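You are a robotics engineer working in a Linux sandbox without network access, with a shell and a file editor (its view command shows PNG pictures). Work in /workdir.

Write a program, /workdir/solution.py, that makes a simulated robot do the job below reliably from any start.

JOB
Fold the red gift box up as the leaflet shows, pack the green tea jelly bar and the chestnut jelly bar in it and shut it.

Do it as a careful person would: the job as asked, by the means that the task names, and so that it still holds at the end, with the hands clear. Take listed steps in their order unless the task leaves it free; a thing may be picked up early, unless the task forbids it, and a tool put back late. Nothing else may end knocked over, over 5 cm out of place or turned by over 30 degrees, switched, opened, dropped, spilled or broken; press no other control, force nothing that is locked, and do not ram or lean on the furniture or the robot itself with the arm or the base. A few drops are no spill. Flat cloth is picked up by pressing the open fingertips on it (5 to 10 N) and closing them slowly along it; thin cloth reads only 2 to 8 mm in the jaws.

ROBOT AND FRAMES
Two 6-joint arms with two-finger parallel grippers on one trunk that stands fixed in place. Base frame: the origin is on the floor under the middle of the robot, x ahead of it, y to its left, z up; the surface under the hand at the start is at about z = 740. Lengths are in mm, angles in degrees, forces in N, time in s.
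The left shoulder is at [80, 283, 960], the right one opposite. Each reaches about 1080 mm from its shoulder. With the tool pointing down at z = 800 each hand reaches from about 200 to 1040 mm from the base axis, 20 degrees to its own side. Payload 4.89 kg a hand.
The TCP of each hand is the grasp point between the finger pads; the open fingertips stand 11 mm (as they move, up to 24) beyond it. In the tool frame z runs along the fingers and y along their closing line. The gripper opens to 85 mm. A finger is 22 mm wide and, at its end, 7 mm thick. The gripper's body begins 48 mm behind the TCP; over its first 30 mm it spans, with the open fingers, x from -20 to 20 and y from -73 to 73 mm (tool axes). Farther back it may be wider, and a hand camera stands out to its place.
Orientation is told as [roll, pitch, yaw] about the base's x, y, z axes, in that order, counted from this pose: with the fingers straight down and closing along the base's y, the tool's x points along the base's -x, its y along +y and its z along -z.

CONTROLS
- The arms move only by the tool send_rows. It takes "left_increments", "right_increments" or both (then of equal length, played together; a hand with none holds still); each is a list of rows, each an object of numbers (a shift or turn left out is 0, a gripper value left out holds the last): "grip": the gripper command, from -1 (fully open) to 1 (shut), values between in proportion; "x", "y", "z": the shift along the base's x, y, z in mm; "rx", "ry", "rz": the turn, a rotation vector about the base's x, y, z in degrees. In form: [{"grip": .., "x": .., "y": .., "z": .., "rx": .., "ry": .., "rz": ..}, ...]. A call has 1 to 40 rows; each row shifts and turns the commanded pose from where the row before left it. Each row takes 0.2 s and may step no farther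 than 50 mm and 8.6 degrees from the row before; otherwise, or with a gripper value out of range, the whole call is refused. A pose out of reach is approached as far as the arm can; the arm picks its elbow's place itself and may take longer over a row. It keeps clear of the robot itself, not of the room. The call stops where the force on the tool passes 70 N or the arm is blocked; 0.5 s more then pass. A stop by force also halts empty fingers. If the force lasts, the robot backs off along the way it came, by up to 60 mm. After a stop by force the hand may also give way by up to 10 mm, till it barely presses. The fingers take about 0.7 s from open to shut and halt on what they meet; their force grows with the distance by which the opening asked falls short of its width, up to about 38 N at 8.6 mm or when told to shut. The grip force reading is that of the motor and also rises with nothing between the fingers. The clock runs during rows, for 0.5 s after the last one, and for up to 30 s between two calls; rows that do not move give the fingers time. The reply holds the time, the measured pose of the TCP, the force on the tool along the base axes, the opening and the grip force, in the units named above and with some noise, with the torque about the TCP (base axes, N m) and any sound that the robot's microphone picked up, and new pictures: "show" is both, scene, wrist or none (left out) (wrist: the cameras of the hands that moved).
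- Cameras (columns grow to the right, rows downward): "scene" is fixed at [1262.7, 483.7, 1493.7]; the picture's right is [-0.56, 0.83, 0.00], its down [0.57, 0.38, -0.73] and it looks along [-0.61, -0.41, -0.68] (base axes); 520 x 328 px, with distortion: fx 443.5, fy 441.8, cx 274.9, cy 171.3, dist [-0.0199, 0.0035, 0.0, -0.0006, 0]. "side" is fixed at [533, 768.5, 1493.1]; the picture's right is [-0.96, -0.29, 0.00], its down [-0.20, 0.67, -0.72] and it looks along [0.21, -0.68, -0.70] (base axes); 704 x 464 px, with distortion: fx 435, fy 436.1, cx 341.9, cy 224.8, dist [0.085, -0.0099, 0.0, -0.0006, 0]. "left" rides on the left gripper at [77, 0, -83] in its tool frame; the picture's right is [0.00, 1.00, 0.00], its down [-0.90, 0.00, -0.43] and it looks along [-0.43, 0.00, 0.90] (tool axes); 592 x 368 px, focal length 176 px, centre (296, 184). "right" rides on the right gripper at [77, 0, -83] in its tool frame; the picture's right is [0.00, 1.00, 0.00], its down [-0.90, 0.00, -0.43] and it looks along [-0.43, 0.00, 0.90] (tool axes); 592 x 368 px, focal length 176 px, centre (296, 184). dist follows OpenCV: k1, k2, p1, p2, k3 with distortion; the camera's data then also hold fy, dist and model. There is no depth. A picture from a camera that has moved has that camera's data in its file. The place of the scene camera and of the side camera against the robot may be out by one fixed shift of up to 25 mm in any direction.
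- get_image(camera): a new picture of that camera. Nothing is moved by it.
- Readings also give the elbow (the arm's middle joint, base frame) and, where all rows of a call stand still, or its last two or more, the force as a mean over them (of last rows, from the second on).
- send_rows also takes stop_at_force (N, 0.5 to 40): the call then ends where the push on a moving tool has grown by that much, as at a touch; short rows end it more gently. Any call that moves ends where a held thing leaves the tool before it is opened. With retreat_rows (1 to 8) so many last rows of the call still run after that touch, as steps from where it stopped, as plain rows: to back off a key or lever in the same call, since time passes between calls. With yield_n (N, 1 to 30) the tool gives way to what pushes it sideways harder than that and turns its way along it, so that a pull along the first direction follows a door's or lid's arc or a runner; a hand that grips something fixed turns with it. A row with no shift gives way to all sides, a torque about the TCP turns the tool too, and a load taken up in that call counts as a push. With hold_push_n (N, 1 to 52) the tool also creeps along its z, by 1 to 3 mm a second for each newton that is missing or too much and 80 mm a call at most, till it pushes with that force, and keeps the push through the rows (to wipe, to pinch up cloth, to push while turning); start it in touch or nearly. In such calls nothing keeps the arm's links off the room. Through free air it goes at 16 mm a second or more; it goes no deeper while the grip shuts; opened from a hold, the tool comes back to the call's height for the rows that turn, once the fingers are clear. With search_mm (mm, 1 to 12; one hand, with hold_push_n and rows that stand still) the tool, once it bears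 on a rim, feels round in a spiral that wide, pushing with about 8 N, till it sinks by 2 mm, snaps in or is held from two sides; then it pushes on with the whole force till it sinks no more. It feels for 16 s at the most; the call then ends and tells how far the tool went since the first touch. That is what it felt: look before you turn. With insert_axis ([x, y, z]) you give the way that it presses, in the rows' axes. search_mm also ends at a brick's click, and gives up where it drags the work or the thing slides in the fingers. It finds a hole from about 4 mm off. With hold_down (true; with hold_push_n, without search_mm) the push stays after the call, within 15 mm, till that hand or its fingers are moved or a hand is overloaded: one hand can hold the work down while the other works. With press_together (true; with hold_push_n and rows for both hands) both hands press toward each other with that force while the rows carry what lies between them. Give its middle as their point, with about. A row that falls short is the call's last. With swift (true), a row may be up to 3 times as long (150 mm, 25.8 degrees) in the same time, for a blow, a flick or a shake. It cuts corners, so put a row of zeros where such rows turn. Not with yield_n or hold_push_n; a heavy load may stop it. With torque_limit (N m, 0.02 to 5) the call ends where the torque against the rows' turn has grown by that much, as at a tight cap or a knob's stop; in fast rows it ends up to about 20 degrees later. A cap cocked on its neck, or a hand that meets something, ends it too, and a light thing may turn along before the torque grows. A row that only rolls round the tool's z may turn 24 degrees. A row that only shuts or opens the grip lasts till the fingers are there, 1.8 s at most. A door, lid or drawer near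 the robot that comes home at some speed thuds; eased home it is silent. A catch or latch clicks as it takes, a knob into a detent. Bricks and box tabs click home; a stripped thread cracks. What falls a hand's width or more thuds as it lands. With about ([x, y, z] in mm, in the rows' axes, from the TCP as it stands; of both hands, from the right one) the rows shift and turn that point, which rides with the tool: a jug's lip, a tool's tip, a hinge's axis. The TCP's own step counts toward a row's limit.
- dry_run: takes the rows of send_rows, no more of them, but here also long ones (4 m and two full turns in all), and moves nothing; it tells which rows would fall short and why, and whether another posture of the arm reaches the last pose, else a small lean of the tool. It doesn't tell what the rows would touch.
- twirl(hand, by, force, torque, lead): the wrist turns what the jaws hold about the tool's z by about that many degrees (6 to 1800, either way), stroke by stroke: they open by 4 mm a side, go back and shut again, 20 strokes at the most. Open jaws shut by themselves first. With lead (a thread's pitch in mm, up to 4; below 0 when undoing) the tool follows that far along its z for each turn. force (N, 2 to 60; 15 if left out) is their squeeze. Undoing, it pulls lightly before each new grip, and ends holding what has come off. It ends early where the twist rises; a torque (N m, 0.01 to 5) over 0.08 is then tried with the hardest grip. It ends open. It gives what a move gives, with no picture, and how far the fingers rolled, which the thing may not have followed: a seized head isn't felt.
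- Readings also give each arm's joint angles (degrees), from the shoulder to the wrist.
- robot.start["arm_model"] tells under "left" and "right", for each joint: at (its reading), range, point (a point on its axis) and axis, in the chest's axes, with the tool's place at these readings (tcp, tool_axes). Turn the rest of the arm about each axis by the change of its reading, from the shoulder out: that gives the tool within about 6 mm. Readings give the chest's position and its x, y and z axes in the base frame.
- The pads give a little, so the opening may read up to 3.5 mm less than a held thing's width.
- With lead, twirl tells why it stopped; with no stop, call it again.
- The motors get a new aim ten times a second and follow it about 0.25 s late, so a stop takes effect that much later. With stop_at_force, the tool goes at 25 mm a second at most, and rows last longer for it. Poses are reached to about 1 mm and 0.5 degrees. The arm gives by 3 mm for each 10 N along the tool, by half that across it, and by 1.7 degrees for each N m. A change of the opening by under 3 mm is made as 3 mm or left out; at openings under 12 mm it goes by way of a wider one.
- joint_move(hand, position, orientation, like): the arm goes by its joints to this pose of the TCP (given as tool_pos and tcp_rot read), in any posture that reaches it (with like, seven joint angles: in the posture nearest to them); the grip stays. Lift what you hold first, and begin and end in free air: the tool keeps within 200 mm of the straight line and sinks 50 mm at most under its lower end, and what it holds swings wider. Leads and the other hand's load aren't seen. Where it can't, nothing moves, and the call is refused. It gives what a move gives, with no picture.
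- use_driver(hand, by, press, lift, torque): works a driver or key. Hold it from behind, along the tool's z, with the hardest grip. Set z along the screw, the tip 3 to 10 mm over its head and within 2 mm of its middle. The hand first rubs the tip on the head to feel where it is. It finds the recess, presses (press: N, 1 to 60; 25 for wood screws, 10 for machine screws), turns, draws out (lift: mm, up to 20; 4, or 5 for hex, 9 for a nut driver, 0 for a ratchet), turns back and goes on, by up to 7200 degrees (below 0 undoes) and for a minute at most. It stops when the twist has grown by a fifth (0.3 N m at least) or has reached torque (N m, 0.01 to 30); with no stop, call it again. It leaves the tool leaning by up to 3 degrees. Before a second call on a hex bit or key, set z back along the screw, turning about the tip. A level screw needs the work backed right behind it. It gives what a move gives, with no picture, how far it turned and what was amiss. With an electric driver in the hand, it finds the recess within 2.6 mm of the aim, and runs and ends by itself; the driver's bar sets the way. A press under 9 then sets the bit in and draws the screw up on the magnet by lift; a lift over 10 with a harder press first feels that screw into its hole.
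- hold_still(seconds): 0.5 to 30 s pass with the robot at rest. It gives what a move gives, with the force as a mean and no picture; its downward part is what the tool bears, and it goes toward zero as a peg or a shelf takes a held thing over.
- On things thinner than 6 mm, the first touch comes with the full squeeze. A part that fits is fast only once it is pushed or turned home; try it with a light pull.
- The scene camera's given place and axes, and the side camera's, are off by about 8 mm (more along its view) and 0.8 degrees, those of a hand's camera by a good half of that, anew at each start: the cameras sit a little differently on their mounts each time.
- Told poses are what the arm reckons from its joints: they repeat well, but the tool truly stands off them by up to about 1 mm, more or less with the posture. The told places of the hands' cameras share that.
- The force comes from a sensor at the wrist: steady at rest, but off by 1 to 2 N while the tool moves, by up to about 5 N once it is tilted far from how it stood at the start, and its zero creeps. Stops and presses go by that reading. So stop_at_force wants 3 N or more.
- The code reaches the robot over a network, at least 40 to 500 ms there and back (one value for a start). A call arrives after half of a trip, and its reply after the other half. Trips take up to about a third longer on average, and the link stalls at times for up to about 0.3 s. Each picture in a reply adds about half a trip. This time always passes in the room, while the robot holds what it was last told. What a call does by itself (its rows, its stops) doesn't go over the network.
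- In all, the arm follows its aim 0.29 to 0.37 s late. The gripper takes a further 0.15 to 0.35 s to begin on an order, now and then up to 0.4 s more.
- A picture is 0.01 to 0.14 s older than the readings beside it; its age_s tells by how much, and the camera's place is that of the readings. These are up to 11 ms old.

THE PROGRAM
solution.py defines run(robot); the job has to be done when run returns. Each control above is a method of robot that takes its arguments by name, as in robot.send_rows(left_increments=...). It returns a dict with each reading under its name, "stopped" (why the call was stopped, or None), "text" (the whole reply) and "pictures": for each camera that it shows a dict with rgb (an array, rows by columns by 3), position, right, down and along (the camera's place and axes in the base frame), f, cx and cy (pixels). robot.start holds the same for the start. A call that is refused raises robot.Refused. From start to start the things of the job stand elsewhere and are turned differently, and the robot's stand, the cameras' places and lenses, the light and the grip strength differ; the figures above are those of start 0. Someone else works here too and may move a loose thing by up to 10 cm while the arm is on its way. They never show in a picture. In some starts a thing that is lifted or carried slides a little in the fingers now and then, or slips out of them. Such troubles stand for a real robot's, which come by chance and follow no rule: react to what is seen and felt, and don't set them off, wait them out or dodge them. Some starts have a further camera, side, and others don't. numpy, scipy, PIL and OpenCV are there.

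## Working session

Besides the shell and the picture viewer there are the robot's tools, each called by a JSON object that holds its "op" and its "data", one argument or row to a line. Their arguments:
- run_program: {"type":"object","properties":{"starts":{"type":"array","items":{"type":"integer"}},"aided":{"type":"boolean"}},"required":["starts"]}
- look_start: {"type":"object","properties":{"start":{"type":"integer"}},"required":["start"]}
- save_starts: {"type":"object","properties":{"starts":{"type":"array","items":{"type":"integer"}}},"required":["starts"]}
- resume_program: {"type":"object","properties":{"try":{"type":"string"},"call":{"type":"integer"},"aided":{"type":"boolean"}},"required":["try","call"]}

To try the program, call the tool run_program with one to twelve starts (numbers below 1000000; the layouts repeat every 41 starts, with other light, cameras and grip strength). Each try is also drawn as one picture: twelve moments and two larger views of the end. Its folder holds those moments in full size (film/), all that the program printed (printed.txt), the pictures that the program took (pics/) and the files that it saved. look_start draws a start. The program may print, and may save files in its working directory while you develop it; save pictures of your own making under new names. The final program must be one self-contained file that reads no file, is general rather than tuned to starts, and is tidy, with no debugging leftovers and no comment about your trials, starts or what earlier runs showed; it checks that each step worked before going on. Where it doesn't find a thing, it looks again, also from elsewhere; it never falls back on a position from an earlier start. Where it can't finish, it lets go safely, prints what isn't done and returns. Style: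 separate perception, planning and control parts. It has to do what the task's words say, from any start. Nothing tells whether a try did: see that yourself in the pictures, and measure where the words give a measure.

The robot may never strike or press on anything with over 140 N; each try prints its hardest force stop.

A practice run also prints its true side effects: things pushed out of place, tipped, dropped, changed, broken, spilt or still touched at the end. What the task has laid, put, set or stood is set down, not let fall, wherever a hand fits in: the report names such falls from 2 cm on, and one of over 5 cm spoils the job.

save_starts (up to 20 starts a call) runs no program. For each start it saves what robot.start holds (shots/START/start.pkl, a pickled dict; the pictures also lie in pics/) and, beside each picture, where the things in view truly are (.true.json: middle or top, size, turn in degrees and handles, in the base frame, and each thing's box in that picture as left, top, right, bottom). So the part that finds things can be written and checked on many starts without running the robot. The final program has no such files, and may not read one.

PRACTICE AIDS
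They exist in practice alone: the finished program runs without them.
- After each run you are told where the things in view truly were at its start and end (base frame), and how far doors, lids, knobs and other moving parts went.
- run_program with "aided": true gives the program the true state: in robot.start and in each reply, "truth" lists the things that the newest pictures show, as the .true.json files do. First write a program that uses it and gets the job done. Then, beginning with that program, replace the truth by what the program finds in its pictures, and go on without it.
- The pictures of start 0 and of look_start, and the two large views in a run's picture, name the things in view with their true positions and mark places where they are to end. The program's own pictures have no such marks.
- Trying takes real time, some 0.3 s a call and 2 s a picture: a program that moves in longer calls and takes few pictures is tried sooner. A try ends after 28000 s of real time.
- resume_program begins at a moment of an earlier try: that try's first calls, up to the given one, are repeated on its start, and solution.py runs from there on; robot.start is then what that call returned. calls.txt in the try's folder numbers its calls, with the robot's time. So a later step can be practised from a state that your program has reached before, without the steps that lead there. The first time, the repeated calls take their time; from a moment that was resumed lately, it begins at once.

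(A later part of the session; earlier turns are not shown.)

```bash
            self.hold(-1, (-25, 0), self.places.lid, lean=(0.36, -0.2))
            box, start = self.box, self.folds.get("back wall", 0)
            hands.move("right", [wing_pose(box, start, 26, 110), wing_pose(box, start, 26, 50)], settle=True)
            hands.move("right", [wing_pose(box, start, gap) for gap in (26, 12, 0)], step=20, rest=3)
            hands.move("right", [wing_pose(box, wall, 0) for wall in (*np.arange(start, 90, 5), *range(90, 44, -5))]
                       + [wing_pose(box, 45, 24)] * 4 + [wing_pose(box, 45, 24, 70)], settle=True)
            hands.shift("right", box.axes @ vec(60, -40, 30))
            way = (self.places.shut.origin - box.origin) * (1, 1, 0)
            if np.linalg.norm(way) > 20:
                hands.shift("left", way, step=20)
                self.box = Frame(box.origin + way, box.yaw)
            self.let_go(-1)
        self.fold(action, {"back wall": (28, 40, 75)}, {"lid": 0})

    def shut(self):
        hands = self.hands

        def action():
            self.look()
            box = self.box
            start = lid_pose(box, 30, 10, x=130)
            hands.move("right", [(start[0] + 130 * UP, *start[1:]), start], settle=True)
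            hands.move("right", [lid_pose(box, wall, 10) for wall in range(30, 91, 5)], step=20)
            hands.move("right", [lid_pose(box, 90, lid) for lid in range(14, 59, 4)], step=12)
            hands.move("left", [tuck_pose(box, 58, 50, off=70), tuck_pose(box, 58, 50, off=10)], settle=True)
            hands.move("left", [tuck_pose(box, 58, flap) for flap in range(50, 117, 11)])
            stages = [(61, 116, 30), (64, 116, 30), (67, 116, 30), (70, 116, 30), (73, 114, 24), (76, 108, 18)]
            hands.move_both({"right": [lid_pose(box, 90, stage[0]) for stage in stages],
                             "left": [tuck_pose(box, *stage) for stage in stages]})
            hands.move("left", [tuck_pose(box, 76, 108, 18, off=15), box.pose((-90, -90, 150), outward(-1, 20), TIP)])
            if hands.move("right", [lid_pose(box, 90, lid) for lid in (80, 84, 88, 91)], step=3, rest=1, stop_at_force=8):
                print("The lid met something on its way down.")
            hands.shift("right", 90 * UP, step=15)

        self.fold(action, {"back wall": (84, 89, 95), "lid": (85, 91, 98), "flap": (75, 88, 105)})
        self.overview()
E
cat > dev/dbg.py <<'E'


# ---- development only
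import pickle,zlib,base64,time
np.set_printoptions(suppress=True,precision=1,linewidth=200)
SH={'left front ear':'LF','right front ear':'RF','left back ear':'LB','right back ear':'RB','left side':'LS','right side':'RS','front wall':'FW','wall top':'WT','inner wall':'IW','back wall':'BW','lid':'LID','flap':'FL','left wing':'LW','right wing':'RW'}
TRUTH={}
LOG=open('log.txt','w')
def take(r):
    t=r.get('truth') or []
    if isinstance(t,dict): t=t.get('things',[])
    for x in t: TRUTH[x['name'].replace('red gift box ','').replace('lid wing','wing').replace('lid flap','flap')]=x
class Spy:
    def __init__(s,robot,n=0): s.r=robot; s.start=robot.start; s.Refused=robot.Refused; s.n=n; s.t=0; take(robot.start)
    def __getattr__(s,name):
        f=getattr(s.r,name)
        def call(**kw):
            r=f(**kw); s.n+=1; take(r); s.t=r.get('clock',s.t)
            if name=='send_rows':
                line=f"{s.n} t={r['clock']}"
                for h in ('left','right'):
                    if h+'_increments' in kw: line+=f" {h[0]}[{len(kw[h+'_increments'])}] {r[h+'_tool_pos']} F{r[h+'_wrist_force']} g{r[h+'_finger_gap']}/{r[h+'_grip_force']}"
                    else: line+=f" ({h[0]} F{r[h+'_wrist_force']})"
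                extra=[l for l in r['text'].split('\n') if not l.startswith(('left_','right_','clock','chest','truth')) and 'joints allow' not in l and l.strip()]
                LOG.write(line+' '+' | '.join(extra)[:260]+'\n'); LOG.flush()
            else:
                LOG.write(f"{s.n} {name} {kw if len(str(kw))<80 else ''}\n")
                if name=='get_image': s.pic[kw['camera']]=(s.n,r['pictures'][kw['camera']])
            return r
        return call
    pic={}
def dev_run(robot,state=None,first=0,last=99,call=0):
    spy=Spy(robot,call); job=Job(spy)
    if state:
        d=pickle.loads(zlib.decompress(base64.b64decode(state)))
        job.eyes.height,job.eyes.mounts,job.folds=d['height'],d['mounts'],d['folds']
        job.box=Frame(*d['box']); job.bars={k:Frame(*v) for k,v in d['bars'].items()}
        job.table=Table(d['corner'],d['free']); job.places=Places(job.table,job.eyes.height)
    box0,bar0=job.eyes.box,job.eyes.bar
    def box(views,frame,folds,unsure=()):
        before=dict(folds); r=box0(views,frame,folds,unsure); b=TRUTH.get('red gift box')
        pickle.dump(dict(pics={v.hand:spy.pic[v.hand][1] for v in views},frame=(frame.origin,frame.yaw),folds=before,unsure=list(unsure),height=job.eyes.height,mounts=job.eyes.mounts,truth=dict(TRUTH)),open(f'look{spy.n:03d}.pkl','wb'))
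        line=f"  look{spy.n} "+('none' if r is None else f"{r.origin[:2]} {r.yaw:.1f} a={job.eyes.agreement:.2f}")
        if r and b: line+=f" err{r.origin[:2]-b['centre'][:2]} {wrap(r.yaw-b['yaw']):.1f}"
        line+=' '+' '.join(f"{SH[k]}={folds.get(k,0):.0f}"+(f"/{TRUTH[k]['now']:.0f}" if k in TRUTH else '') for k in unsure)
        LOG.write(line+'\n'); return r
    def bar(views,colour,*a):
        r=bar0(views,colour,*a); b=TRUTH.get({c:n for n,c in BARS.values()}[colour])
        LOG.write(f"  bar{spy.n} {colour} "+('none' if r is None else f"{r.origin[:2]} {r.yaw:.1f} a={job.eyes.agreement:.2f}")+(f" err{r.origin[:2]-b['centre'][:2]} {wrap(r.yaw-b['yaw'],180):.1f}" if r and b else '')+'\n'); return r
    job.eyes.box,job.eyes.bar=box,bar
    for i,(what,step) in enumerate(job.steps()):
        if not first<=i<=last: continue
        LOG.write(f"== {i} {what} after call {spy.n} t={spy.t}\n")
        if i:
            d=dict(height=job.eyes.height,mounts=job.eyes.mounts,folds=job.folds,box=(job.box.origin,job.box.yaw),bars={k:(v.origin,v.yaw) for k,v in job.bars.items()},corner=job.table.corner,free=job.table.clearance>0)
            open(f'state{i}.txt','w').write(f"{spy.n} "+base64.b64encode(zlib.compress(pickle.dumps(d))).decode())
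        try: step()
        except Failed as e:
            print('FAILED',i,what,e,'call',spy.n); LOG.write(f'FAILED {e}\n'); break
        if i==0: LOG.write(f"  height {job.eyes.height:.1f} near {job.table.near} places {job.places.tray.origin} {job.places.lid.origin} {job.places.shut.origin} {job.eyes.mounts}\n")
    LOG.close()
E
cat > dev/mk.sh <<'E'
#!/bin/bash
# mk.sh [last]  |  mk.sh RUN first [last]
cd /workdir
if [ $# -ge 2 ]; then read n st < runs/$1/state$2.txt; echo "resume $1 at call $n"
printf 'def run(robot):\n    dev_run(robot,"%s",%s,%s,%s)\n' "$st" $2 ${3:-99} $n | dev/build.sh
else printf 'def run(robot):\n    dev_run(robot,last=%s)\n' ${1:-99} | dev/build.sh; fi
E
chmod +x dev/mk.sh; dev/mk.sh; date
```

```text
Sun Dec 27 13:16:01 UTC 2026
```

{"op": "run_program", "data": {
  "starts": [31],
  "aided": true
}}

```text
start 31: the program ran to its end; ended at 179 s after 100 calls; force stops 0; side effects: none; picture: runs/038_start31/film.png
truly, at the start (base frame, mm): red gift box middle [682.0, 48.0, 741.0], turned 47.0 degrees; green tea jelly bar middle [771.0, 240.0, 751.0], turned 146.0 degrees; red gift box inside top [681.0, 49.0, 742.0], turned 47.0 degrees; chestnut jelly bar middle [747.0, -274.0, 751.0], turned 178.0 degrees; red gift box right lid wing middle [623.0, 250.0, 741.0], turned to 0.0 degrees (shut 90.0, open 0.0); red gift box lid flap middle [491.0, 226.0, 741.0], turned to -0.0 degrees (shut 90.0, open 0.0); red gift box lid middle [552.0, 169.0, 741.0], turned to 0.0 degrees (shut 90.0, open 0.0); red gift box right back ear middle [696.0, 195.0, 741.0], turned to 0.0 degrees (shut 90.0, open 0.0); red gift box back wall middle [616.0, 110.0, 741.0], turned to -0.0 degrees (shut 90.0, open 0.0);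 red gift box right side middle [762.0, 134.0, 741.0], turned to -0.0 degrees (shut 90.0, open 0.0); red gift box left lid wing middle [476.0, 93.0, 741.0], turned to 0.0 degrees (shut 90.0, open 0.0); red gift box left front ear middle [669.0, -100.0, 741.0], turned to -0.0 degrees (shut 90.0, open 0.0); red gift box left side middle [602.0, -37.0, 741.0], turned to -0.0 degrees (shut 90.0, open 0.0); red gift box left back ear middle [536.0, 24.0, 741.0], turned to 0.0 degrees (shut 90.0, open 0.0); red gift box right front ear middle [828.0, 71.0, 741.0], turned to -0.0 degrees (shut 90.0, open 0.0); red gift box front wall middle [748.0, -14.0, 741.0], turned to -0.0 degrees (shut 90.0, open 0.0)
truly, at the end (base frame, mm): red gift box middle [598.0, 2.0, 741.0], turned -87.0 degrees; green tea jelly bar middle [788.0, 393.0, 751.0], turned -90.0 degrees; red gift box inside top [599.0, 2.0, 742.0], turned -87.0 degrees; chestnut jelly bar middle [747.0, -274.0, 751.0], turned 178.0 degrees; red gift box left side middle [592.0, 118.0, 741.0], turned to -0.0 degrees (shut 90.0, open 0.0); red gift box right side middle [604.0, -115.0, 741.0], turned to 0.1 degrees (shut 90.0, open 0.0); red gift box left back ear middle [682.0, 123.0, 741.0], turned to 0.3 degrees (shut 90.0, open 0.0); red gift box right back ear middle [694.0, -110.0, 741.0], turned to 0.2 degrees (shut 90.0, open 0.0); red gift box right front ear middle [513.0, -120.0, 741.0], turned to 0.2 degrees (shut 90.0, open 0.0); red gift box left front ear middle [500.0, 113.0, 741.0], turned to 0.6 degrees (shut 90.0, open 0.0); red gift box left lid wing middle [773.0, 118.0, 741.0], turned to 0.1 degrees (shut 90.0, open 0.0); red gift box right lid wing middle [785.0, -96.0, 741.0], turned to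 0.0 degrees (shut 90.0, open 0.0); red gift box back wall middle [689.0, 6.0, 741.0], turned to 0.0 degrees (shut 90.0, open 0.0)
truly, parts that move: red gift box right lid wing turns from 90 (shut) to 0 (open) degrees: 0 at the start, 0 to 0 on the way, 0 at the end; red gift box lid flap turns from 90 (shut) to 0 (open) degrees: -0 at the start, -0 to -0 on the way, 0 at the end; red gift box lid turns from 90 (shut) to 0 (open) degrees: 0 at the start, 0 to 0 on the way, -0 at the end; red gift box right back ear turns from 90 (shut) to 0 (open) degrees: 0 at the start, 0 to 0.2 on the way, 0.2 at the end; red gift box back wall turns from 90 (shut) to 0 (open) degrees: -0 at the start, -0 to -0 on the way, 0 at the end; red gift box right side turns from 90 (shut) to 0 (open) degrees: -0 at the start, -0 to 0.1 on the way, 0.1 at the end; red gift box left lid wing turns from 90 (shut) to 0 (open) degrees: 0 at the start, 0 to 0.1 on the way, 0.1 at the end; red gift box left front ear turns from 90 (shut) to 0 (open) degrees: -0 at the start, -0 to 0.6 on the way, 0.6 at the end
FAILED 1 lay the blank square to the robot it did not work in several tries call 100
```

```bash
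cd /workdir; grep -v '^[0-9]' runs/038_start31/log.txt; tail -5 runs/038_start31/log.txt
```

```text
== 0 find the box and the bars after call 0 t=0
  height 740.0 near 356.0 places [590.   0. 740.] [539.   0. 740.] [560.   0. 740.] {'left': array([-3.5,  3.1, -0.8,  0.1,  0.3, -0.3]), 'right': array([-0.6,  1.2,  6.4, -0.3,  0.4, -0.2])}
== 1 lay the blank square to the robot after call 14 t=21.5
  look17 [681.2  48.4] 47.1 a=0.95 err[-0.8  0.4] 0.1 
  bar17 green [769.1 238.9] -33.6 a=0.98 err[-1.9 -1.1] 0.4
  bar17 yellow [ 749.1 -274.7] -181.1 a=0.78 err[ 2.1 -0.7] 0.9
  bar20 green [770.5 238.9] -33.7 a=0.83 err[-0.5 -1.1] 0.3
  look30 [681.4  48.4] 47.1 a=0.99 err[-0.6  0.4] 0.1 
  bar30 green [788.6 394.9] -89.9 a=0.93 err[0.6 1.9] 0.1
  bar30 yellow [ 749.4 -274.9] -180.6 a=0.77 err[ 2.4 -0.9] 1.4
  look32 [680.3  48. ] 47.0 a=0.92 err[-1.7  0. ] 0.0 
  look40 [644.1  38.9] -38.4 a=0.98 err[-0.9 -0.1] 0.6 
  bar40 green [788.8 394.9] -89.6 a=0.93 err[0.8 1.9] 0.4
  bar40 yellow [ 749.1 -274.8] -180.6 a=0.77 err[ 2.1 -0.8] 1.4
  look42 [643.9  39.4] -38.5 a=0.92 err[-1.1  0.4] 0.5 
  look50 [624.5  16.9] -66.2 a=0.94 err[-0.5 -0.1] -0.2 
  bar50 green [789.1 394.9] -89.7 a=0.92 err[1.1 1.9] 0.3
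  bar50 yellow [ 749.2 -274.9] -181.2 a=0.75 err[ 2.2 -0.9] 0.8
  look52 [624.1  17.5] -66.3 a=0.93 err[-0.9  0.5] -0.3 
  look60 [602.    4.5] -82.9 a=0.95 err[-1.  -0.5] 0.1 
  bar60 green [788.7 394.7] -89.6 a=0.93 err[0.7 1.7] 0.4
  bar60 yellow [ 749.2 -274.7] -181.1 a=0.78 err[ 2.2 -0.7] 0.9
  look62 [602.    5.1] -83.0 a=0.93 err[-1.   0.1] 0.0 
  look70 [598.2   1.5] -86.4 a=0.93 err[-0.8 -0.5] 0.6 
  bar70 green [788.7 394.9] -89.7 a=0.93 err[0.7 1.9] 0.3
  bar70 yellow [ 748.9 -275. ] -181.3 a=0.81 err[ 1.9 -1. ] 0.7
  look72 [597.8   2. ] -86.5 a=0.93 err[-1.2 -0. ] 0.5 
  look80 [597.8   1.6] -86.4 a=0.94 err[-1.2 -0.4] 0.6 
  bar80 green [788.2 395. ] -89.6 a=0.93 err[0.2 2. ] 0.4
  bar80 yellow [ 749.1 -274.9] -180.9 a=0.77 err[ 2.1 -0.9] 1.1
  look82 [597.9   1.8] -86.5 a=0.92 err[-1.1 -0.2] 0.5 
  look90 [597.5   1.4] -86.6 a=0.93 err[-0.5 -0.6] 0.4 
  bar90 green [788.9 395. ] -89.9 a=0.94 err[0.9 2. ] 0.1
  bar90 yellow [ 749.3 -275.1] -181.3 a=0.75 err[ 2.3 -1.1] 0.7
  look92 [597.3   1.8] -86.7 a=0.91 err[-0.7 -0.2] 0.3 
  look100 [597.3   1.4] -86.8 a=0.94 err[-0.7 -0.6] 0.2 
  bar100 green [789.4 395. ] -89.7 a=0.91 err[1.4 2. ] 0.3
  bar100 yellow [ 749.2 -274.7] -181.3 a=0.74 err[ 2.2 -0.7] 0.7
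FAILED it did not work in several tries
100 get_image {'camera': 'right'}
  look100 [597.3   1.4] -86.8 a=0.94 err[-0.7 -0.6] 0.2 
  bar100 green [789.4 395. ] -89.7 a=0.91 err[1.4 2. ] 0.3
  bar100 yellow [ 749.2 -274.7] -181.3 a=0.74 err[ 2.2 -0.7] 0.7
FAILED it did not work in several tries
```

```bash
cd /workdir; ls; wc -l src/* dev/*; cat src/10_base.py src/20_shapes.py
```

```text
__pycache__
dev
pics
runs
shots
solution.py
src
start0
     60 src/10_base.py
     63 src/20_shapes.py
    276 src/30_sight.py
    254 src/40_plan.py
    129 src/50_hands.py
    447 src/60_job.py
    226 dev/70_tray_aided_v1.py
    226 dev/70_tray_aided_v2.py
     15 dev/arm.py
      2 dev/build.sh
     24 dev/common.py
     61 dev/dbg.py
     17 dev/geo.py
     30 dev/handview.py
     58 dev/lib0.py
    171 dev/m1.png
   4624 dev/m2.png
      6 dev/mk.sh
     17 dev/mosaic.py
     12 dev/ortho.py
     29 dev/sheet.py
     37 dev/t_perc.py
      9 dev/t_table.py
   6793 total
"""Folds the red gift box, packs the two jelly bars in it and shuts it.

Parts: the shapes of the things, perception, planning, control, and the job that ties them together.
Lengths are in mm, angles in degrees, forces in N.
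"""
import re

import cv2
import numpy as np
from scipy import ndimage
from scipy.spatial.transform import Rotation

HAND = {-1: "left", 1: "right"}         # by side: the sign of x in the box frame
UP = np.array([0.0, 0.0, 1.0])
DOWN = np.diag([-1.0, 1.0, -1.0])       # tool axes at roll = pitch = yaw = 0
ROUGH_TABLE_HEIGHT = 740.0              # until it is seen and felt


class Failed(Exception):
    """A step did not work."""


def vec(*values):
    return np.array(values, float)


def sin(degrees):
    return np.sin(np.radians(degrees))


def cos(degrees):
    return np.cos(np.radians(degrees))


def wrap(degrees, period=360.0):
    return (degrees + period / 2) % period - period / 2


def turn(degrees):
    """Rotation matrix about z."""
    return vec((cos(degrees), -sin(degrees), 0), (sin(degrees), cos(degrees), 0), (0, 0, 1))


class Frame:
    """A level frame: origin in base coordinates and yaw."""

    def __init__(self, origin, yaw):
        self.origin, self.yaw = np.array(origin, float), float(yaw)
        self.axes = turn(yaw)

    def to_base(self, points):
        return np.asarray(points, float) @ self.axes.T + self.origin

    def from_base(self, points):
        return (np.asarray(points, float) - self.origin) @ self.axes

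    def pose(self, point, axes, tool_point, *gap):
        """The TCP pose that puts tool_point at point, with the jaws' opening if one is given."""
        axes = self.axes @ axes
        return (self.to_base(point) - axes @ tool_point, axes, *gap)


# ======================================================================================
# The things. Box frame: origin under the middle of the box's floor, x to its right,
# y toward the lid, z up. A fold's angle is 0 when flat and grows as it is folded in.
# ======================================================================================

CARD = 1.5
BAR = vec(52, 100, 23)
BARS = {-1: ("green tea jelly bar", "green"), 1: ("chestnut jelly bar", "yellow")}


def _across(*half):
    """An outline that is the same on both sides, from its right half."""
    return list(half) + [(-x, y) for x, y in reversed(half)]


# name: (the panel it hangs on, a point of its crease, the way it lies from there, its outline when flat)
PANELS = {
    "floor": (None, (0, 0), (0, 0), _across((91, -64.5), (91, 64.5))),
    "front wall": ("floor", (0, -64.5), (0, -1), _across((91, -116.5), (91, -64.5))),
    "wall top": ("front wall", (0, -116.5), (0, -1), _across((88.5, -121.5), (91, -116.5))),
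    "inner wall": ("wall top", (0, -121.5), (0, -1), _across((86.3, -172), (88.5, -121.5))),
    "back wall": ("floor", (0, 64.5), (0, 1), _across((91, 64.5), (91, 116.6))),
    "lid": ("back wall", (0, 116.6), (0, 1), _across((87.5, 116.6), (87.5, 238.7))),
    "flap": ("lid", (0, 238.7), (0, 1), _across((84.7, 238.7), (71.5, 283.5))),
}
for _side, _name in HAND.items():
    for _panel, (_parent, *_plan) in {
        "side": ("floor", (91, 0), (1, 0), (91, -62.25), (143, -62.25), (143, 62.25), (91, 62.25)),
        "front ear": (_name + " side", (0, -62.25), (0, -1),
                      (92.5, -122.7), (132.7, -122.7), (142, -101), (142, -62.25), (92.5, -62.25)),
        "back ear": (_name + " side", (0, 62.25), (0, 1),
                     (92.5, 62.25), (142, 62.25), (142, 98), (132.7, 119.5), (92.5, 119.5)),
        "wing": ("lid", (87.5, 0), (1, 0), (87.5, 120), (103, 125.5), (114, 137), (124, 152), (133.5, 174),
                 (133.5, 216.7), (87.5, 235.3)),
        "tab": ("inner wall", (0, -172), (0, -1), (33, -173.7), (67, -173.7), (67, -165), (33, -165)),
    }.items():
        _crease, _way, *_outline = [(_side * x, y) for x, y in _plan]
        PANELS[f"{_name} {_panel}"] = (_parent, _crease, _way, _outline)


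def slab(outline, thickness):
    return vec(*[(x, y, z) for z in (0, thickness) for x, y in outline])


def box_parts(folds):
    """The corners of each panel in the box frame, for the angles of the folds."""
    placed, parts = {None: (np.eye(3), np.zeros(3))}, []
    for name, (parent, crease, (dx, dy), outline) in PANELS.items():
        axes, shift = placed[parent]
        if folds.get(name):
            hinge = vec(*crease, CARD / 2)
            bend = Rotation.from_rotvec(folds[name] * vec(dy, -dx, 0), degrees=True).as_matrix()
            axes, shift = axes @ bend, shift + axes @ (hinge - bend @ hinge)
        placed[name] = axes, shift
        parts.append(slab(outline, CARD) @ axes.T + shift)
    return parts


def bar_parts(_folds=None):
    x, y = BAR[:2] / 2
    return [slab(_across((x, -y), (x, y)), BAR[2])]
```

```bash
cd /workdir; cat src/40_plan.py src/50_hands.py
```

```text
# ======================================================================================
# Planning: where the box is to lie, and the paths of the hands. A path is a list of
# (TCP position, tool axes[, opening]) in the base frame. Nothing here moves the robot.
# ======================================================================================

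SQUARE = -90.0                          # the box's yaw with its front toward the robot
EASY_X = 590.0                          # where both hands get at the box best
RIGHT, BACK = vec(1, 0, 0), vec(0, 1, 0)


def tip(gap=0.0):
    """The point between the fingertips' ends, in the tool frame, at an opening."""
    return vec(0, 0, np.sqrt(57.5 ** 2 - (gap / 2 - 5.7) ** 2) - 33.2)


TIP = tip()


def tool_axes(camera, up=UP):
    """Tool axes with the fingers pointing against `up` and the camera toward `camera`."""
    z = -np.asarray(up, float) / np.linalg.norm(up)
    x = camera - z * (camera @ z)
    x = x / np.linalg.norm(x)
    return np.stack([x, np.cross(z, x), z], 1)


def outward(side, lean=0.0):
    """Tool axes in the box frame, with the camera and the lean toward the hand's own side."""
    return tool_axes(side * RIGHT, vec(side * sin(lean), 0, cos(lean)))


def overview_pose(side, x, height, y=220):
    return vec(x, -side * y, height + 390), DOWN, 85


def look_pose(side, middle):
    return Frame(middle, SQUARE).pose((side * 110, 0, 215), outward(side, 30), TIP, 0)


class Places:
    """Where the box lies for each stage, between the table's edge and what stands behind."""

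    def __init__(self, table, height):
        def behind(y):
            return table.far(y + np.arange(-100, 101, CELL)).min()

        y = max(np.arange(-60, 61, 20), key=lambda y: min(behind(y) - table.near, 500) - 0.05 * abs(y))
        near, far = table.near, behind(y)
        if far - near > 488:
            tray = np.clip(EASY_X, near + 190, far - 298)
        else:
            tray = min(near + 155, far - 298)   # the inner wall's edge stands clear of the table's
        lid = min(far - 365, max(EASY_X, near + 80))
        shut = max(lid, min(EASY_X - 30, far - 275))
        self.tray, self.lid, self.shut = (Frame((x, y, height), SQUARE) for x in (tray, lid, shut))


def blank_rim():
    """Points along the convex outline of the flat blank."""
    corners = cv2.convexHull(np.concatenate(box_parts({}))[:, :2].astype(np.float32))[:, 0]
    rim = np.concatenate([np.linspace(a, b, 12) for a, b in zip(corners, np.roll(corners, -1, 0))])
    return np.pad(rim, ((0, 0), (0, 1)))


def sweep(start, goal, table):
    """The frames through which the flat blank is slid and turned to the goal."""
    middle, rim, angle = vec(0, 55, 0), blank_rim(), wrap(goal.yaw - start.yaw)
    frames = [start]
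    for share in np.linspace(0, 1, int(abs(angle) / 4) + 6)[1:-1]:
        yaw = start.yaw + share * angle
        origin = (1 - share) * start.to_base(middle) + share * goal.to_base(middle) - turn(yaw) @ middle
        points = Frame(origin, yaw).to_base(rim)
        origin[0] += min(max(0.0, table.near - points[:, 0].min()), (table.far(points[:, 1]) - points[:, 0]).min() - 15)
        frames.append(Frame(origin, yaw))
    return frames + [goal]


def sweep_path(frames):
    """The side whose hand slides the blank, and its path with the open fingertips on a side panel."""
    spot = min((vec(x, 0, CARD) for x in (-117, 117)), key=lambda spot: max(f.to_base(spot)[0] for f in frames))
    side = -1 if np.mean([frame.to_base(spot)[1] for frame in frames]) > 0 else 1
    halfway = frames[len(frames) // 2]
    camera = max((RIGHT, -RIGHT), key=lambda way: (halfway.axes @ way) @ vec(-1, -0.3 * side, 0))
    return side, [frame.pose(spot, tool_axes(camera), tip(85), 85) for frame in frames]


def leeway(points, frames, places):
    """How far points keep from the blank on its way and from where the fingers work beside the box."""
    gaps = []
    for frame, width in [(frame, 143) for frame in frames] + [(places.tray, 190), (places.lid, 190)]:
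        beyond = np.abs(frame.from_base(points)[..., :2] - (0, 55)) - (width, 229)
        gaps.append(np.linalg.norm(np.maximum(beyond, 0), axis=-1))
    return np.min(gaps, 0)


def parking_place(side, bar, frames, places, table):
    """The nearest place on the bar's own side where it is out of the way."""
    spots = map_cells(places.tray.to_base((side * 400, 30, 0)), 170)[::2, ::2].reshape(-1, 3)
    cost = (np.linalg.norm(spots - bar.origin, axis=1) + 10 * np.maximum(0, 90 - leeway(spots, frames, places))
            + 20 * np.maximum(0, 70 - table.room(spots)))
    return Frame(spots[cost.argmin()], SQUARE)


def as_gripped(side, bar):
    """The bar's frame, turned by half a turn where that takes the camera away from the table's middle."""
    easy = SQUARE + 35 * side
    return Frame(bar.origin, easy + wrap(bar.yaw - easy, 180))


def bar_pose(bar, height, *gap):
    """The hand on a bar whose underside is that high."""
    return bar.pose((0, 0, 8 + height), tool_axes(-BACK), tip(BAR[0]), *gap)


def bar_slot(box, side):
    return Frame(box.to_base((side * 32.5, 2, 0)), box.yaw)


def carry_path(bar, box, side):
    """Takes a bar low over the table to the box, and over its wall to above its place."""
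    start, path = box.from_base(bar.origin), []
    if side * start[0] > 170:
        path = [bar_pose(bar, 12)]
        path += [bar_pose(Frame(box.to_base((x, 2, 0)), box.yaw), 12) for x in (start[0], side * 160)]
        bar = Frame(box.to_base((side * 160, 2, 0)), box.yaw)
    return path + [bar_pose(bar, 66), bar_pose(bar_slot(box, side), 66)]


class Panel:
    """The paths that raise a panel lying on the table, with the narrow face of the shut fingers."""

    def __init__(self, box, edge, out, depth):
        self.box, self.edge, self.out, self.depth = box, vec(*edge, 0), out, depth
        self.axes, self.lead = tool_axes(out), TIP - vec(11, 0, 0)

    def at(self, beyond, height):
        return self.box.pose(self.edge + beyond * self.out + height * UP, self.axes, self.lead, 0)

    def on_arc(self, angle, short, sink=0.0):
        """The fingertip at an angle round the crease, that much short of the panel's edge."""
        radius = self.depth - short
        return self.at(radius * cos(angle) - self.depth, radius * sin(angle) - sink)

    def flick(self, top):
        """Lifts the edge by friction until the crease gives, so that it stays a little off the table."""
        path = [self.at(self.depth * (cos(a) - 1) - 3, self.depth * sin(a))
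                for a in (0, 3, 9, *np.linspace(16, top, int(top / 8) - 1))]
        return path + [self.at(8, self.depth * sin(top)), self.at(8, 6)]

    def fold(self, peak):
        """Folds the raised panel over to the peak, for card springs back by about half."""
        path = [self.at(4, 1), self.at(-1.8, 1)] + [self.on_arc(a, 2, 6) for a in (12, 17, 23, 30, 37, 45)]
        path += [self.on_arc(60, 8, 3), self.on_arc(75, 11)]
        path += [self.on_arc(a, 8, -1) for a in np.arange(90, peak, 15)] + [self.on_arc(peak, 7, -1)] * 2
        return path + [self.on_arc(a, 7, -2) for a in np.arange(peak - 20, 80, -20)] + [
            self.at(30 - self.depth, self.depth + 12), self.at(30 - self.depth, 110)]


def ear_path(box, side, end, stand):
    """Folds an ear (end: -1 front, 1 back) of a side that stands at that angle.

    The jaws turn it in like a fork, then pinch it against the side to set the crease.
    """
    up, inward = vec(side * cos(stand), 0, sin(stand)), vec(-side * sin(stand), 0, cos(stand))
    hinge, away = vec(side * 91, end * 62.25, CARD / 2), end * BACK

    def jaws(beyond, inside, height, gap, twist):
        axes = tool_axes(-away * cos(twist) - inward * sin(twist), up)
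        return box.pose(hinge + height * up + beyond * away + inside * inward, axes, TIP, gap)

    def fork(angle, height=28, gap=5):
        return jaws(42 * cos(angle), 42 * sin(angle), height, gap, angle)

    def tongs(beyond, gap, clear=6, height=26):
        return jaws(beyond, gap / 2 - clear, height, gap, 180)

    path = [jaws(33, -17, 85, 54, 0), jaws(33, -17, 28, 54, 0), jaws(34, -14, 28, 34, 0), jaws(37, -8, 28, 18, 0),
            jaws(40, -3, 28, 5, 0), fork(0)]
    path += [fork(a) for a in (*range(0, 125, 8), *range(125, 70, -8))]
    path += [fork(70, 28, 20), fork(70, 80, 20), tongs(47, 42, 6, 80)]
    path += [tongs(47, 42), tongs(20, 42), tongs(0, 42), tongs(-12, 34), tongs(-24, 28)]
    path += [tongs(-28, 24, 5), tongs(-28, 16, 3)] + [tongs(-28, 10, 1)] * 5
    path += [tongs(-28, 18, 1), tongs(-28, 26, 0), tongs(-28, 34, 0), tongs(-20, 42, 0), tongs(0, 42, 1),
             tongs(18, 42, 3), tongs(18, 42, 3, 85)]
    return path


FRONT_GAP = 46                          # of the jaws that bring the front wall up


def front_paths(box, edge):
    """The right hand folds the inner wall over, brings the front wall up and turns to straddle it."""
    corner = tip(FRONT_GAP) + vec(-11, -FRONT_GAP / 2 - 3.5, 0)

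    def at(y, z, camera=-BACK):
        return box.pose((29, y, z), tool_axes(camera), corner, FRONT_GAP)

    def on_arc(angle, radius, sink):
        return at(edge + 53 - radius * cos(angle), radius * sin(angle) - sink)

    def on_inner_wall(wall):
        y, z = vec(-64.5, CARD / 2) + sum(length * vec(-cos(wall + angle), sin(wall + angle))
                                          for length, angle in ((52, 0), (5, 15), (36, 83)))
        return at(y, z)

    over = [at(edge - 6, 8), at(edge - 6, 3), at(edge + 1, 3)] + [on_arc(a, 51, 6) for a in (12, 17, 23, 30, 37, 45)]
    over += [on_arc(60, 44, 3), on_arc(75, 39, 0), on_arc(88, 38, 0)]
    return over, [on_inner_wall(a) for a in (16, 27, 38, 49, 60, 75, 90)], [at(-25, 62), at(-25, 62, RIGHT)]


def straddle_path(box, stages):
    """The right hand's jaws across the front wall, from (outer finger's y, inner finger's y, height)."""
    return [box.pose((40, (outer + inner) / 2, z), outward(1), tip(inner - outer), inner - outer)
            for outer, inner, z in stages for _ in range(2)]


def ridge_pose(box, height, y=-60):
    """The left hand's fingertips over the top of the front wall."""
    return box.pose((-45, y, height), outward(-1, 14), TIP, 0)


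def lid_point(x, wall, lid, along, inside=0.0):
    """A point of the lid, for the folds of the back wall and of the lid."""
    def ray(angle):
        return vec(0, cos(angle), sin(angle))
    return vec(x, 64.5, CARD / 2) + 52.1 * ray(wall) + along * ray(wall + lid) + inside * ray(wall + lid + 90)


def wing_pose(box, wall, gap, off=0.0):
    """The right hand on the right wing, which serves as a handle for the back wall."""
    up = vec(0, cos(wall + 50), sin(wall + 50))
    return box.pose(lid_point(87.5, wall, 0, 62, 15) + off * up, tool_axes(-BACK, up), TIP, gap)


def lid_pose(box, wall, lid, x=68):
    """The right hand's shut fingers, from the side, against the lid's outer face.

    They bear close to the lid's crease until the back wall stands, or the wings would catch on the ears.
    """
    axes = tool_axes(-BACK, vec(sin(60), 0, cos(60)))
    normal = vec(0, sin(wall + lid), -cos(wall + lid))
    depth = min(axes @ vec(a, b, -c) @ normal for a in (-11, 11) for b in (-7, 7) for c in (0, 22))
    along = np.interp(lid, (10, 30, 45, 58, 70), (8, 18, 32, 60, 90))
    return box.pose(lid_point(x, wall, lid, along, depth - CARD / 2), axes, TIP, 0)


def tuck_pose(box, lid, flap, along=30, off=0.0):
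    """The left hand's shut fingers against the flap's outer face."""
    angle = 90 + lid + flap
    point = (lid_point(-5, 90, lid, 122.1) + along * vec(0, cos(angle), sin(angle))
             + (CARD / 2 + off) * vec(0, sin(angle), -cos(angle)))
    return box.pose(point, tool_axes(-RIGHT, vec(-0.3, -0.5, 1)), TIP + (0, 7, 0), 0)


# ======================================================================================
# Control: paths become rows for the arms.
# ======================================================================================

def between(start, path, step, turn_step):
    """Fills a path of (position, axes[, opening]) with poses one row apart."""
    (here, axes), poses = start, []
    for there, new_axes, *gap in path:
        twist = Rotation.from_matrix(new_axes @ axes.T).as_rotvec(degrees=True)
        count = int(max(1, np.ceil(np.linalg.norm(there - here) / step - 1e-6),
                        np.ceil(np.linalg.norm(twist) / turn_step - 1e-6)))
        for part in np.arange(1, count + 1) / count:
            turned = Rotation.from_rotvec(part * twist, degrees=True).as_matrix() @ axes
            poses.append((here + part * (there - here), turned, *gap))
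        here, axes = there, new_axes
    return poses


def rows_along(start, poses):
    (here, axes), rows = start, []
    for there, new_axes, *gap in poses:
        twist = Rotation.from_matrix(new_axes @ axes.T).as_rotvec(degrees=True)
        rows.append(dict(zip(("x", "y", "z", "rx", "ry", "rz"), map(float, (*(there - here), *twist)))))
        if gap:
            rows[-1]["grip"] = float(np.clip(1 - gap[0] / 42.5, -1, 1))
        here, axes = there, new_axes
    return rows


class Hands:
    """Turns paths into rows and keeps track of what the arms were told."""

    def __init__(self, robot):
        self.robot, self.reply = robot, robot.start
        self.aim = {hand: self.pose(hand) for hand in HAND.values()}
        self.clicks = 0

    def pose(self, hand):
        tilt = Rotation.from_euler("xyz", self.reply[hand + "_tcp_rot"], degrees=True)
        return vec(*self.reply[hand + "_tool_pos"]), tilt.as_matrix() @ DOWN

    def point(self, hand, tool_point):
        position, axes = self.pose(hand)
        return position + axes @ tool_point

    def force(self, hand):
        return vec(*self.reply[hand + "_wrist_force"])

    def gap(self, hand):
        return self.reply[hand + "_finger_gap"]

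    def move_both(self, paths, step=45.0, turn_step=8.4, rest=0, settle=False, restarts=3, **options):
        """Plays a path for each hand named; tells whether a touch ended it.

        With settle the path ends in free air, and the next one starts from the pose measured there.
        Card that leaves the jaws ends a call; the path is then taken up again, that many times.
        """
        rest = max(rest, 2 * settle)
        left = {hand: between(self.aim[hand], path, step, turn_step) for hand, path in paths.items()}
        while True:
            count = min(40, max(map(len, left.values())) + rest)
            rows = {hand + "_increments": (rows_along(self.aim[hand], poses) + [{"x": 0.0}] * 40)[:count]
                    for hand, poses in left.items()}
            self.reply = self.robot.send_rows(**rows, **options)
            self.clicks += str(self.reply.get("heard", "")).count("click")
            stopped = self.reply["stopped"] or ""
            if "left the tool" in stopped and restarts:
                restarts -= 1
                done = int(re.search(r"row (\d+)", stopped).group(1))
                self.aim.update({hand: self.pose(hand) for hand in paths})
                left = {hand: between(self.aim[hand], poses[min(done, len(poses)) - 1:], step, turn_step)
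                        for hand, poses in left.items()}
                continue
            if stopped:
                self.aim.update({hand: self.pose(hand) for hand in paths})
                if "stop_at_force" in options:
                    return True
                raise Failed("the arm met something: " + stopped)
            short = [str(why) for key, why in self.reply.items() if "out of reach" in key]
            if short:
                self.aim.update({hand: self.pose(hand) for hand in paths})
                raise Failed("the arm cannot get there: " + short[0])
            for hand, poses in left.items():
                if poses:
                    self.aim[hand] = poses[:count][-1][:2]
                self._follow(hand, options.get("hold_push_n"), options.get("insert_axis"))
            left = {hand: poses[count:] for hand, poses in left.items()}
            if not any(left.values()):
                break
        if settle:
            self.aim.update({hand: self.pose(hand) for hand in paths})
        return False

    def _follow(self, hand, push, way):
        """Corrects the aim where the robot crept on by itself or fell short."""
        (aim, axes), there = self.aim[hand], self.pose(hand)[0]
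        if push:
            way = vec(*way)
            give = (0.15 + 0.15 * (way @ axes[:, 2]) ** 2) * max(0.0, -self.force(hand) @ way)
            self.aim[hand] = (aim + way * ((there - aim) @ way + give), axes)

    def move(self, hand, path, **options):
        return self.move_both({hand: path}, **options)

    def shift(self, hand, by, **options):
        here, axes = self.aim[hand]
        return self.move(hand, [(here + by, axes)], **options)

    def touch(self, hand, by, force=3.0):
        """Moves slowly till the hand meets something; tells whether it did."""
        axes = self.aim[hand][1]
        met = self.shift(hand, by, step=2.0, stop_at_force=force)
        self.aim[hand] = (self.aim[hand][0], axes)
        return met

    def push(self, hand, way, newtons, path=(), rest=0, **options):
        """Keeps up a push along `way` while the hand follows the path."""
        self.move(hand, path, rest=rest, hold_push_n=newtons, insert_axis=[float(v) for v in way], **options)
        return -self.force(hand) @ way

    def press(self, hand, newtons):
        """Presses straight down and keeps pressing while the other hand works."""
        return self.push(hand, -UP, newtons, rest=5, hold_down=True)

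    def pictures(self, hands):
        """A new picture from each of these hands, which are at rest."""
        return [View(hand, self.robot.get_image(camera=hand)["pictures"][hand]) for hand in hands]
```

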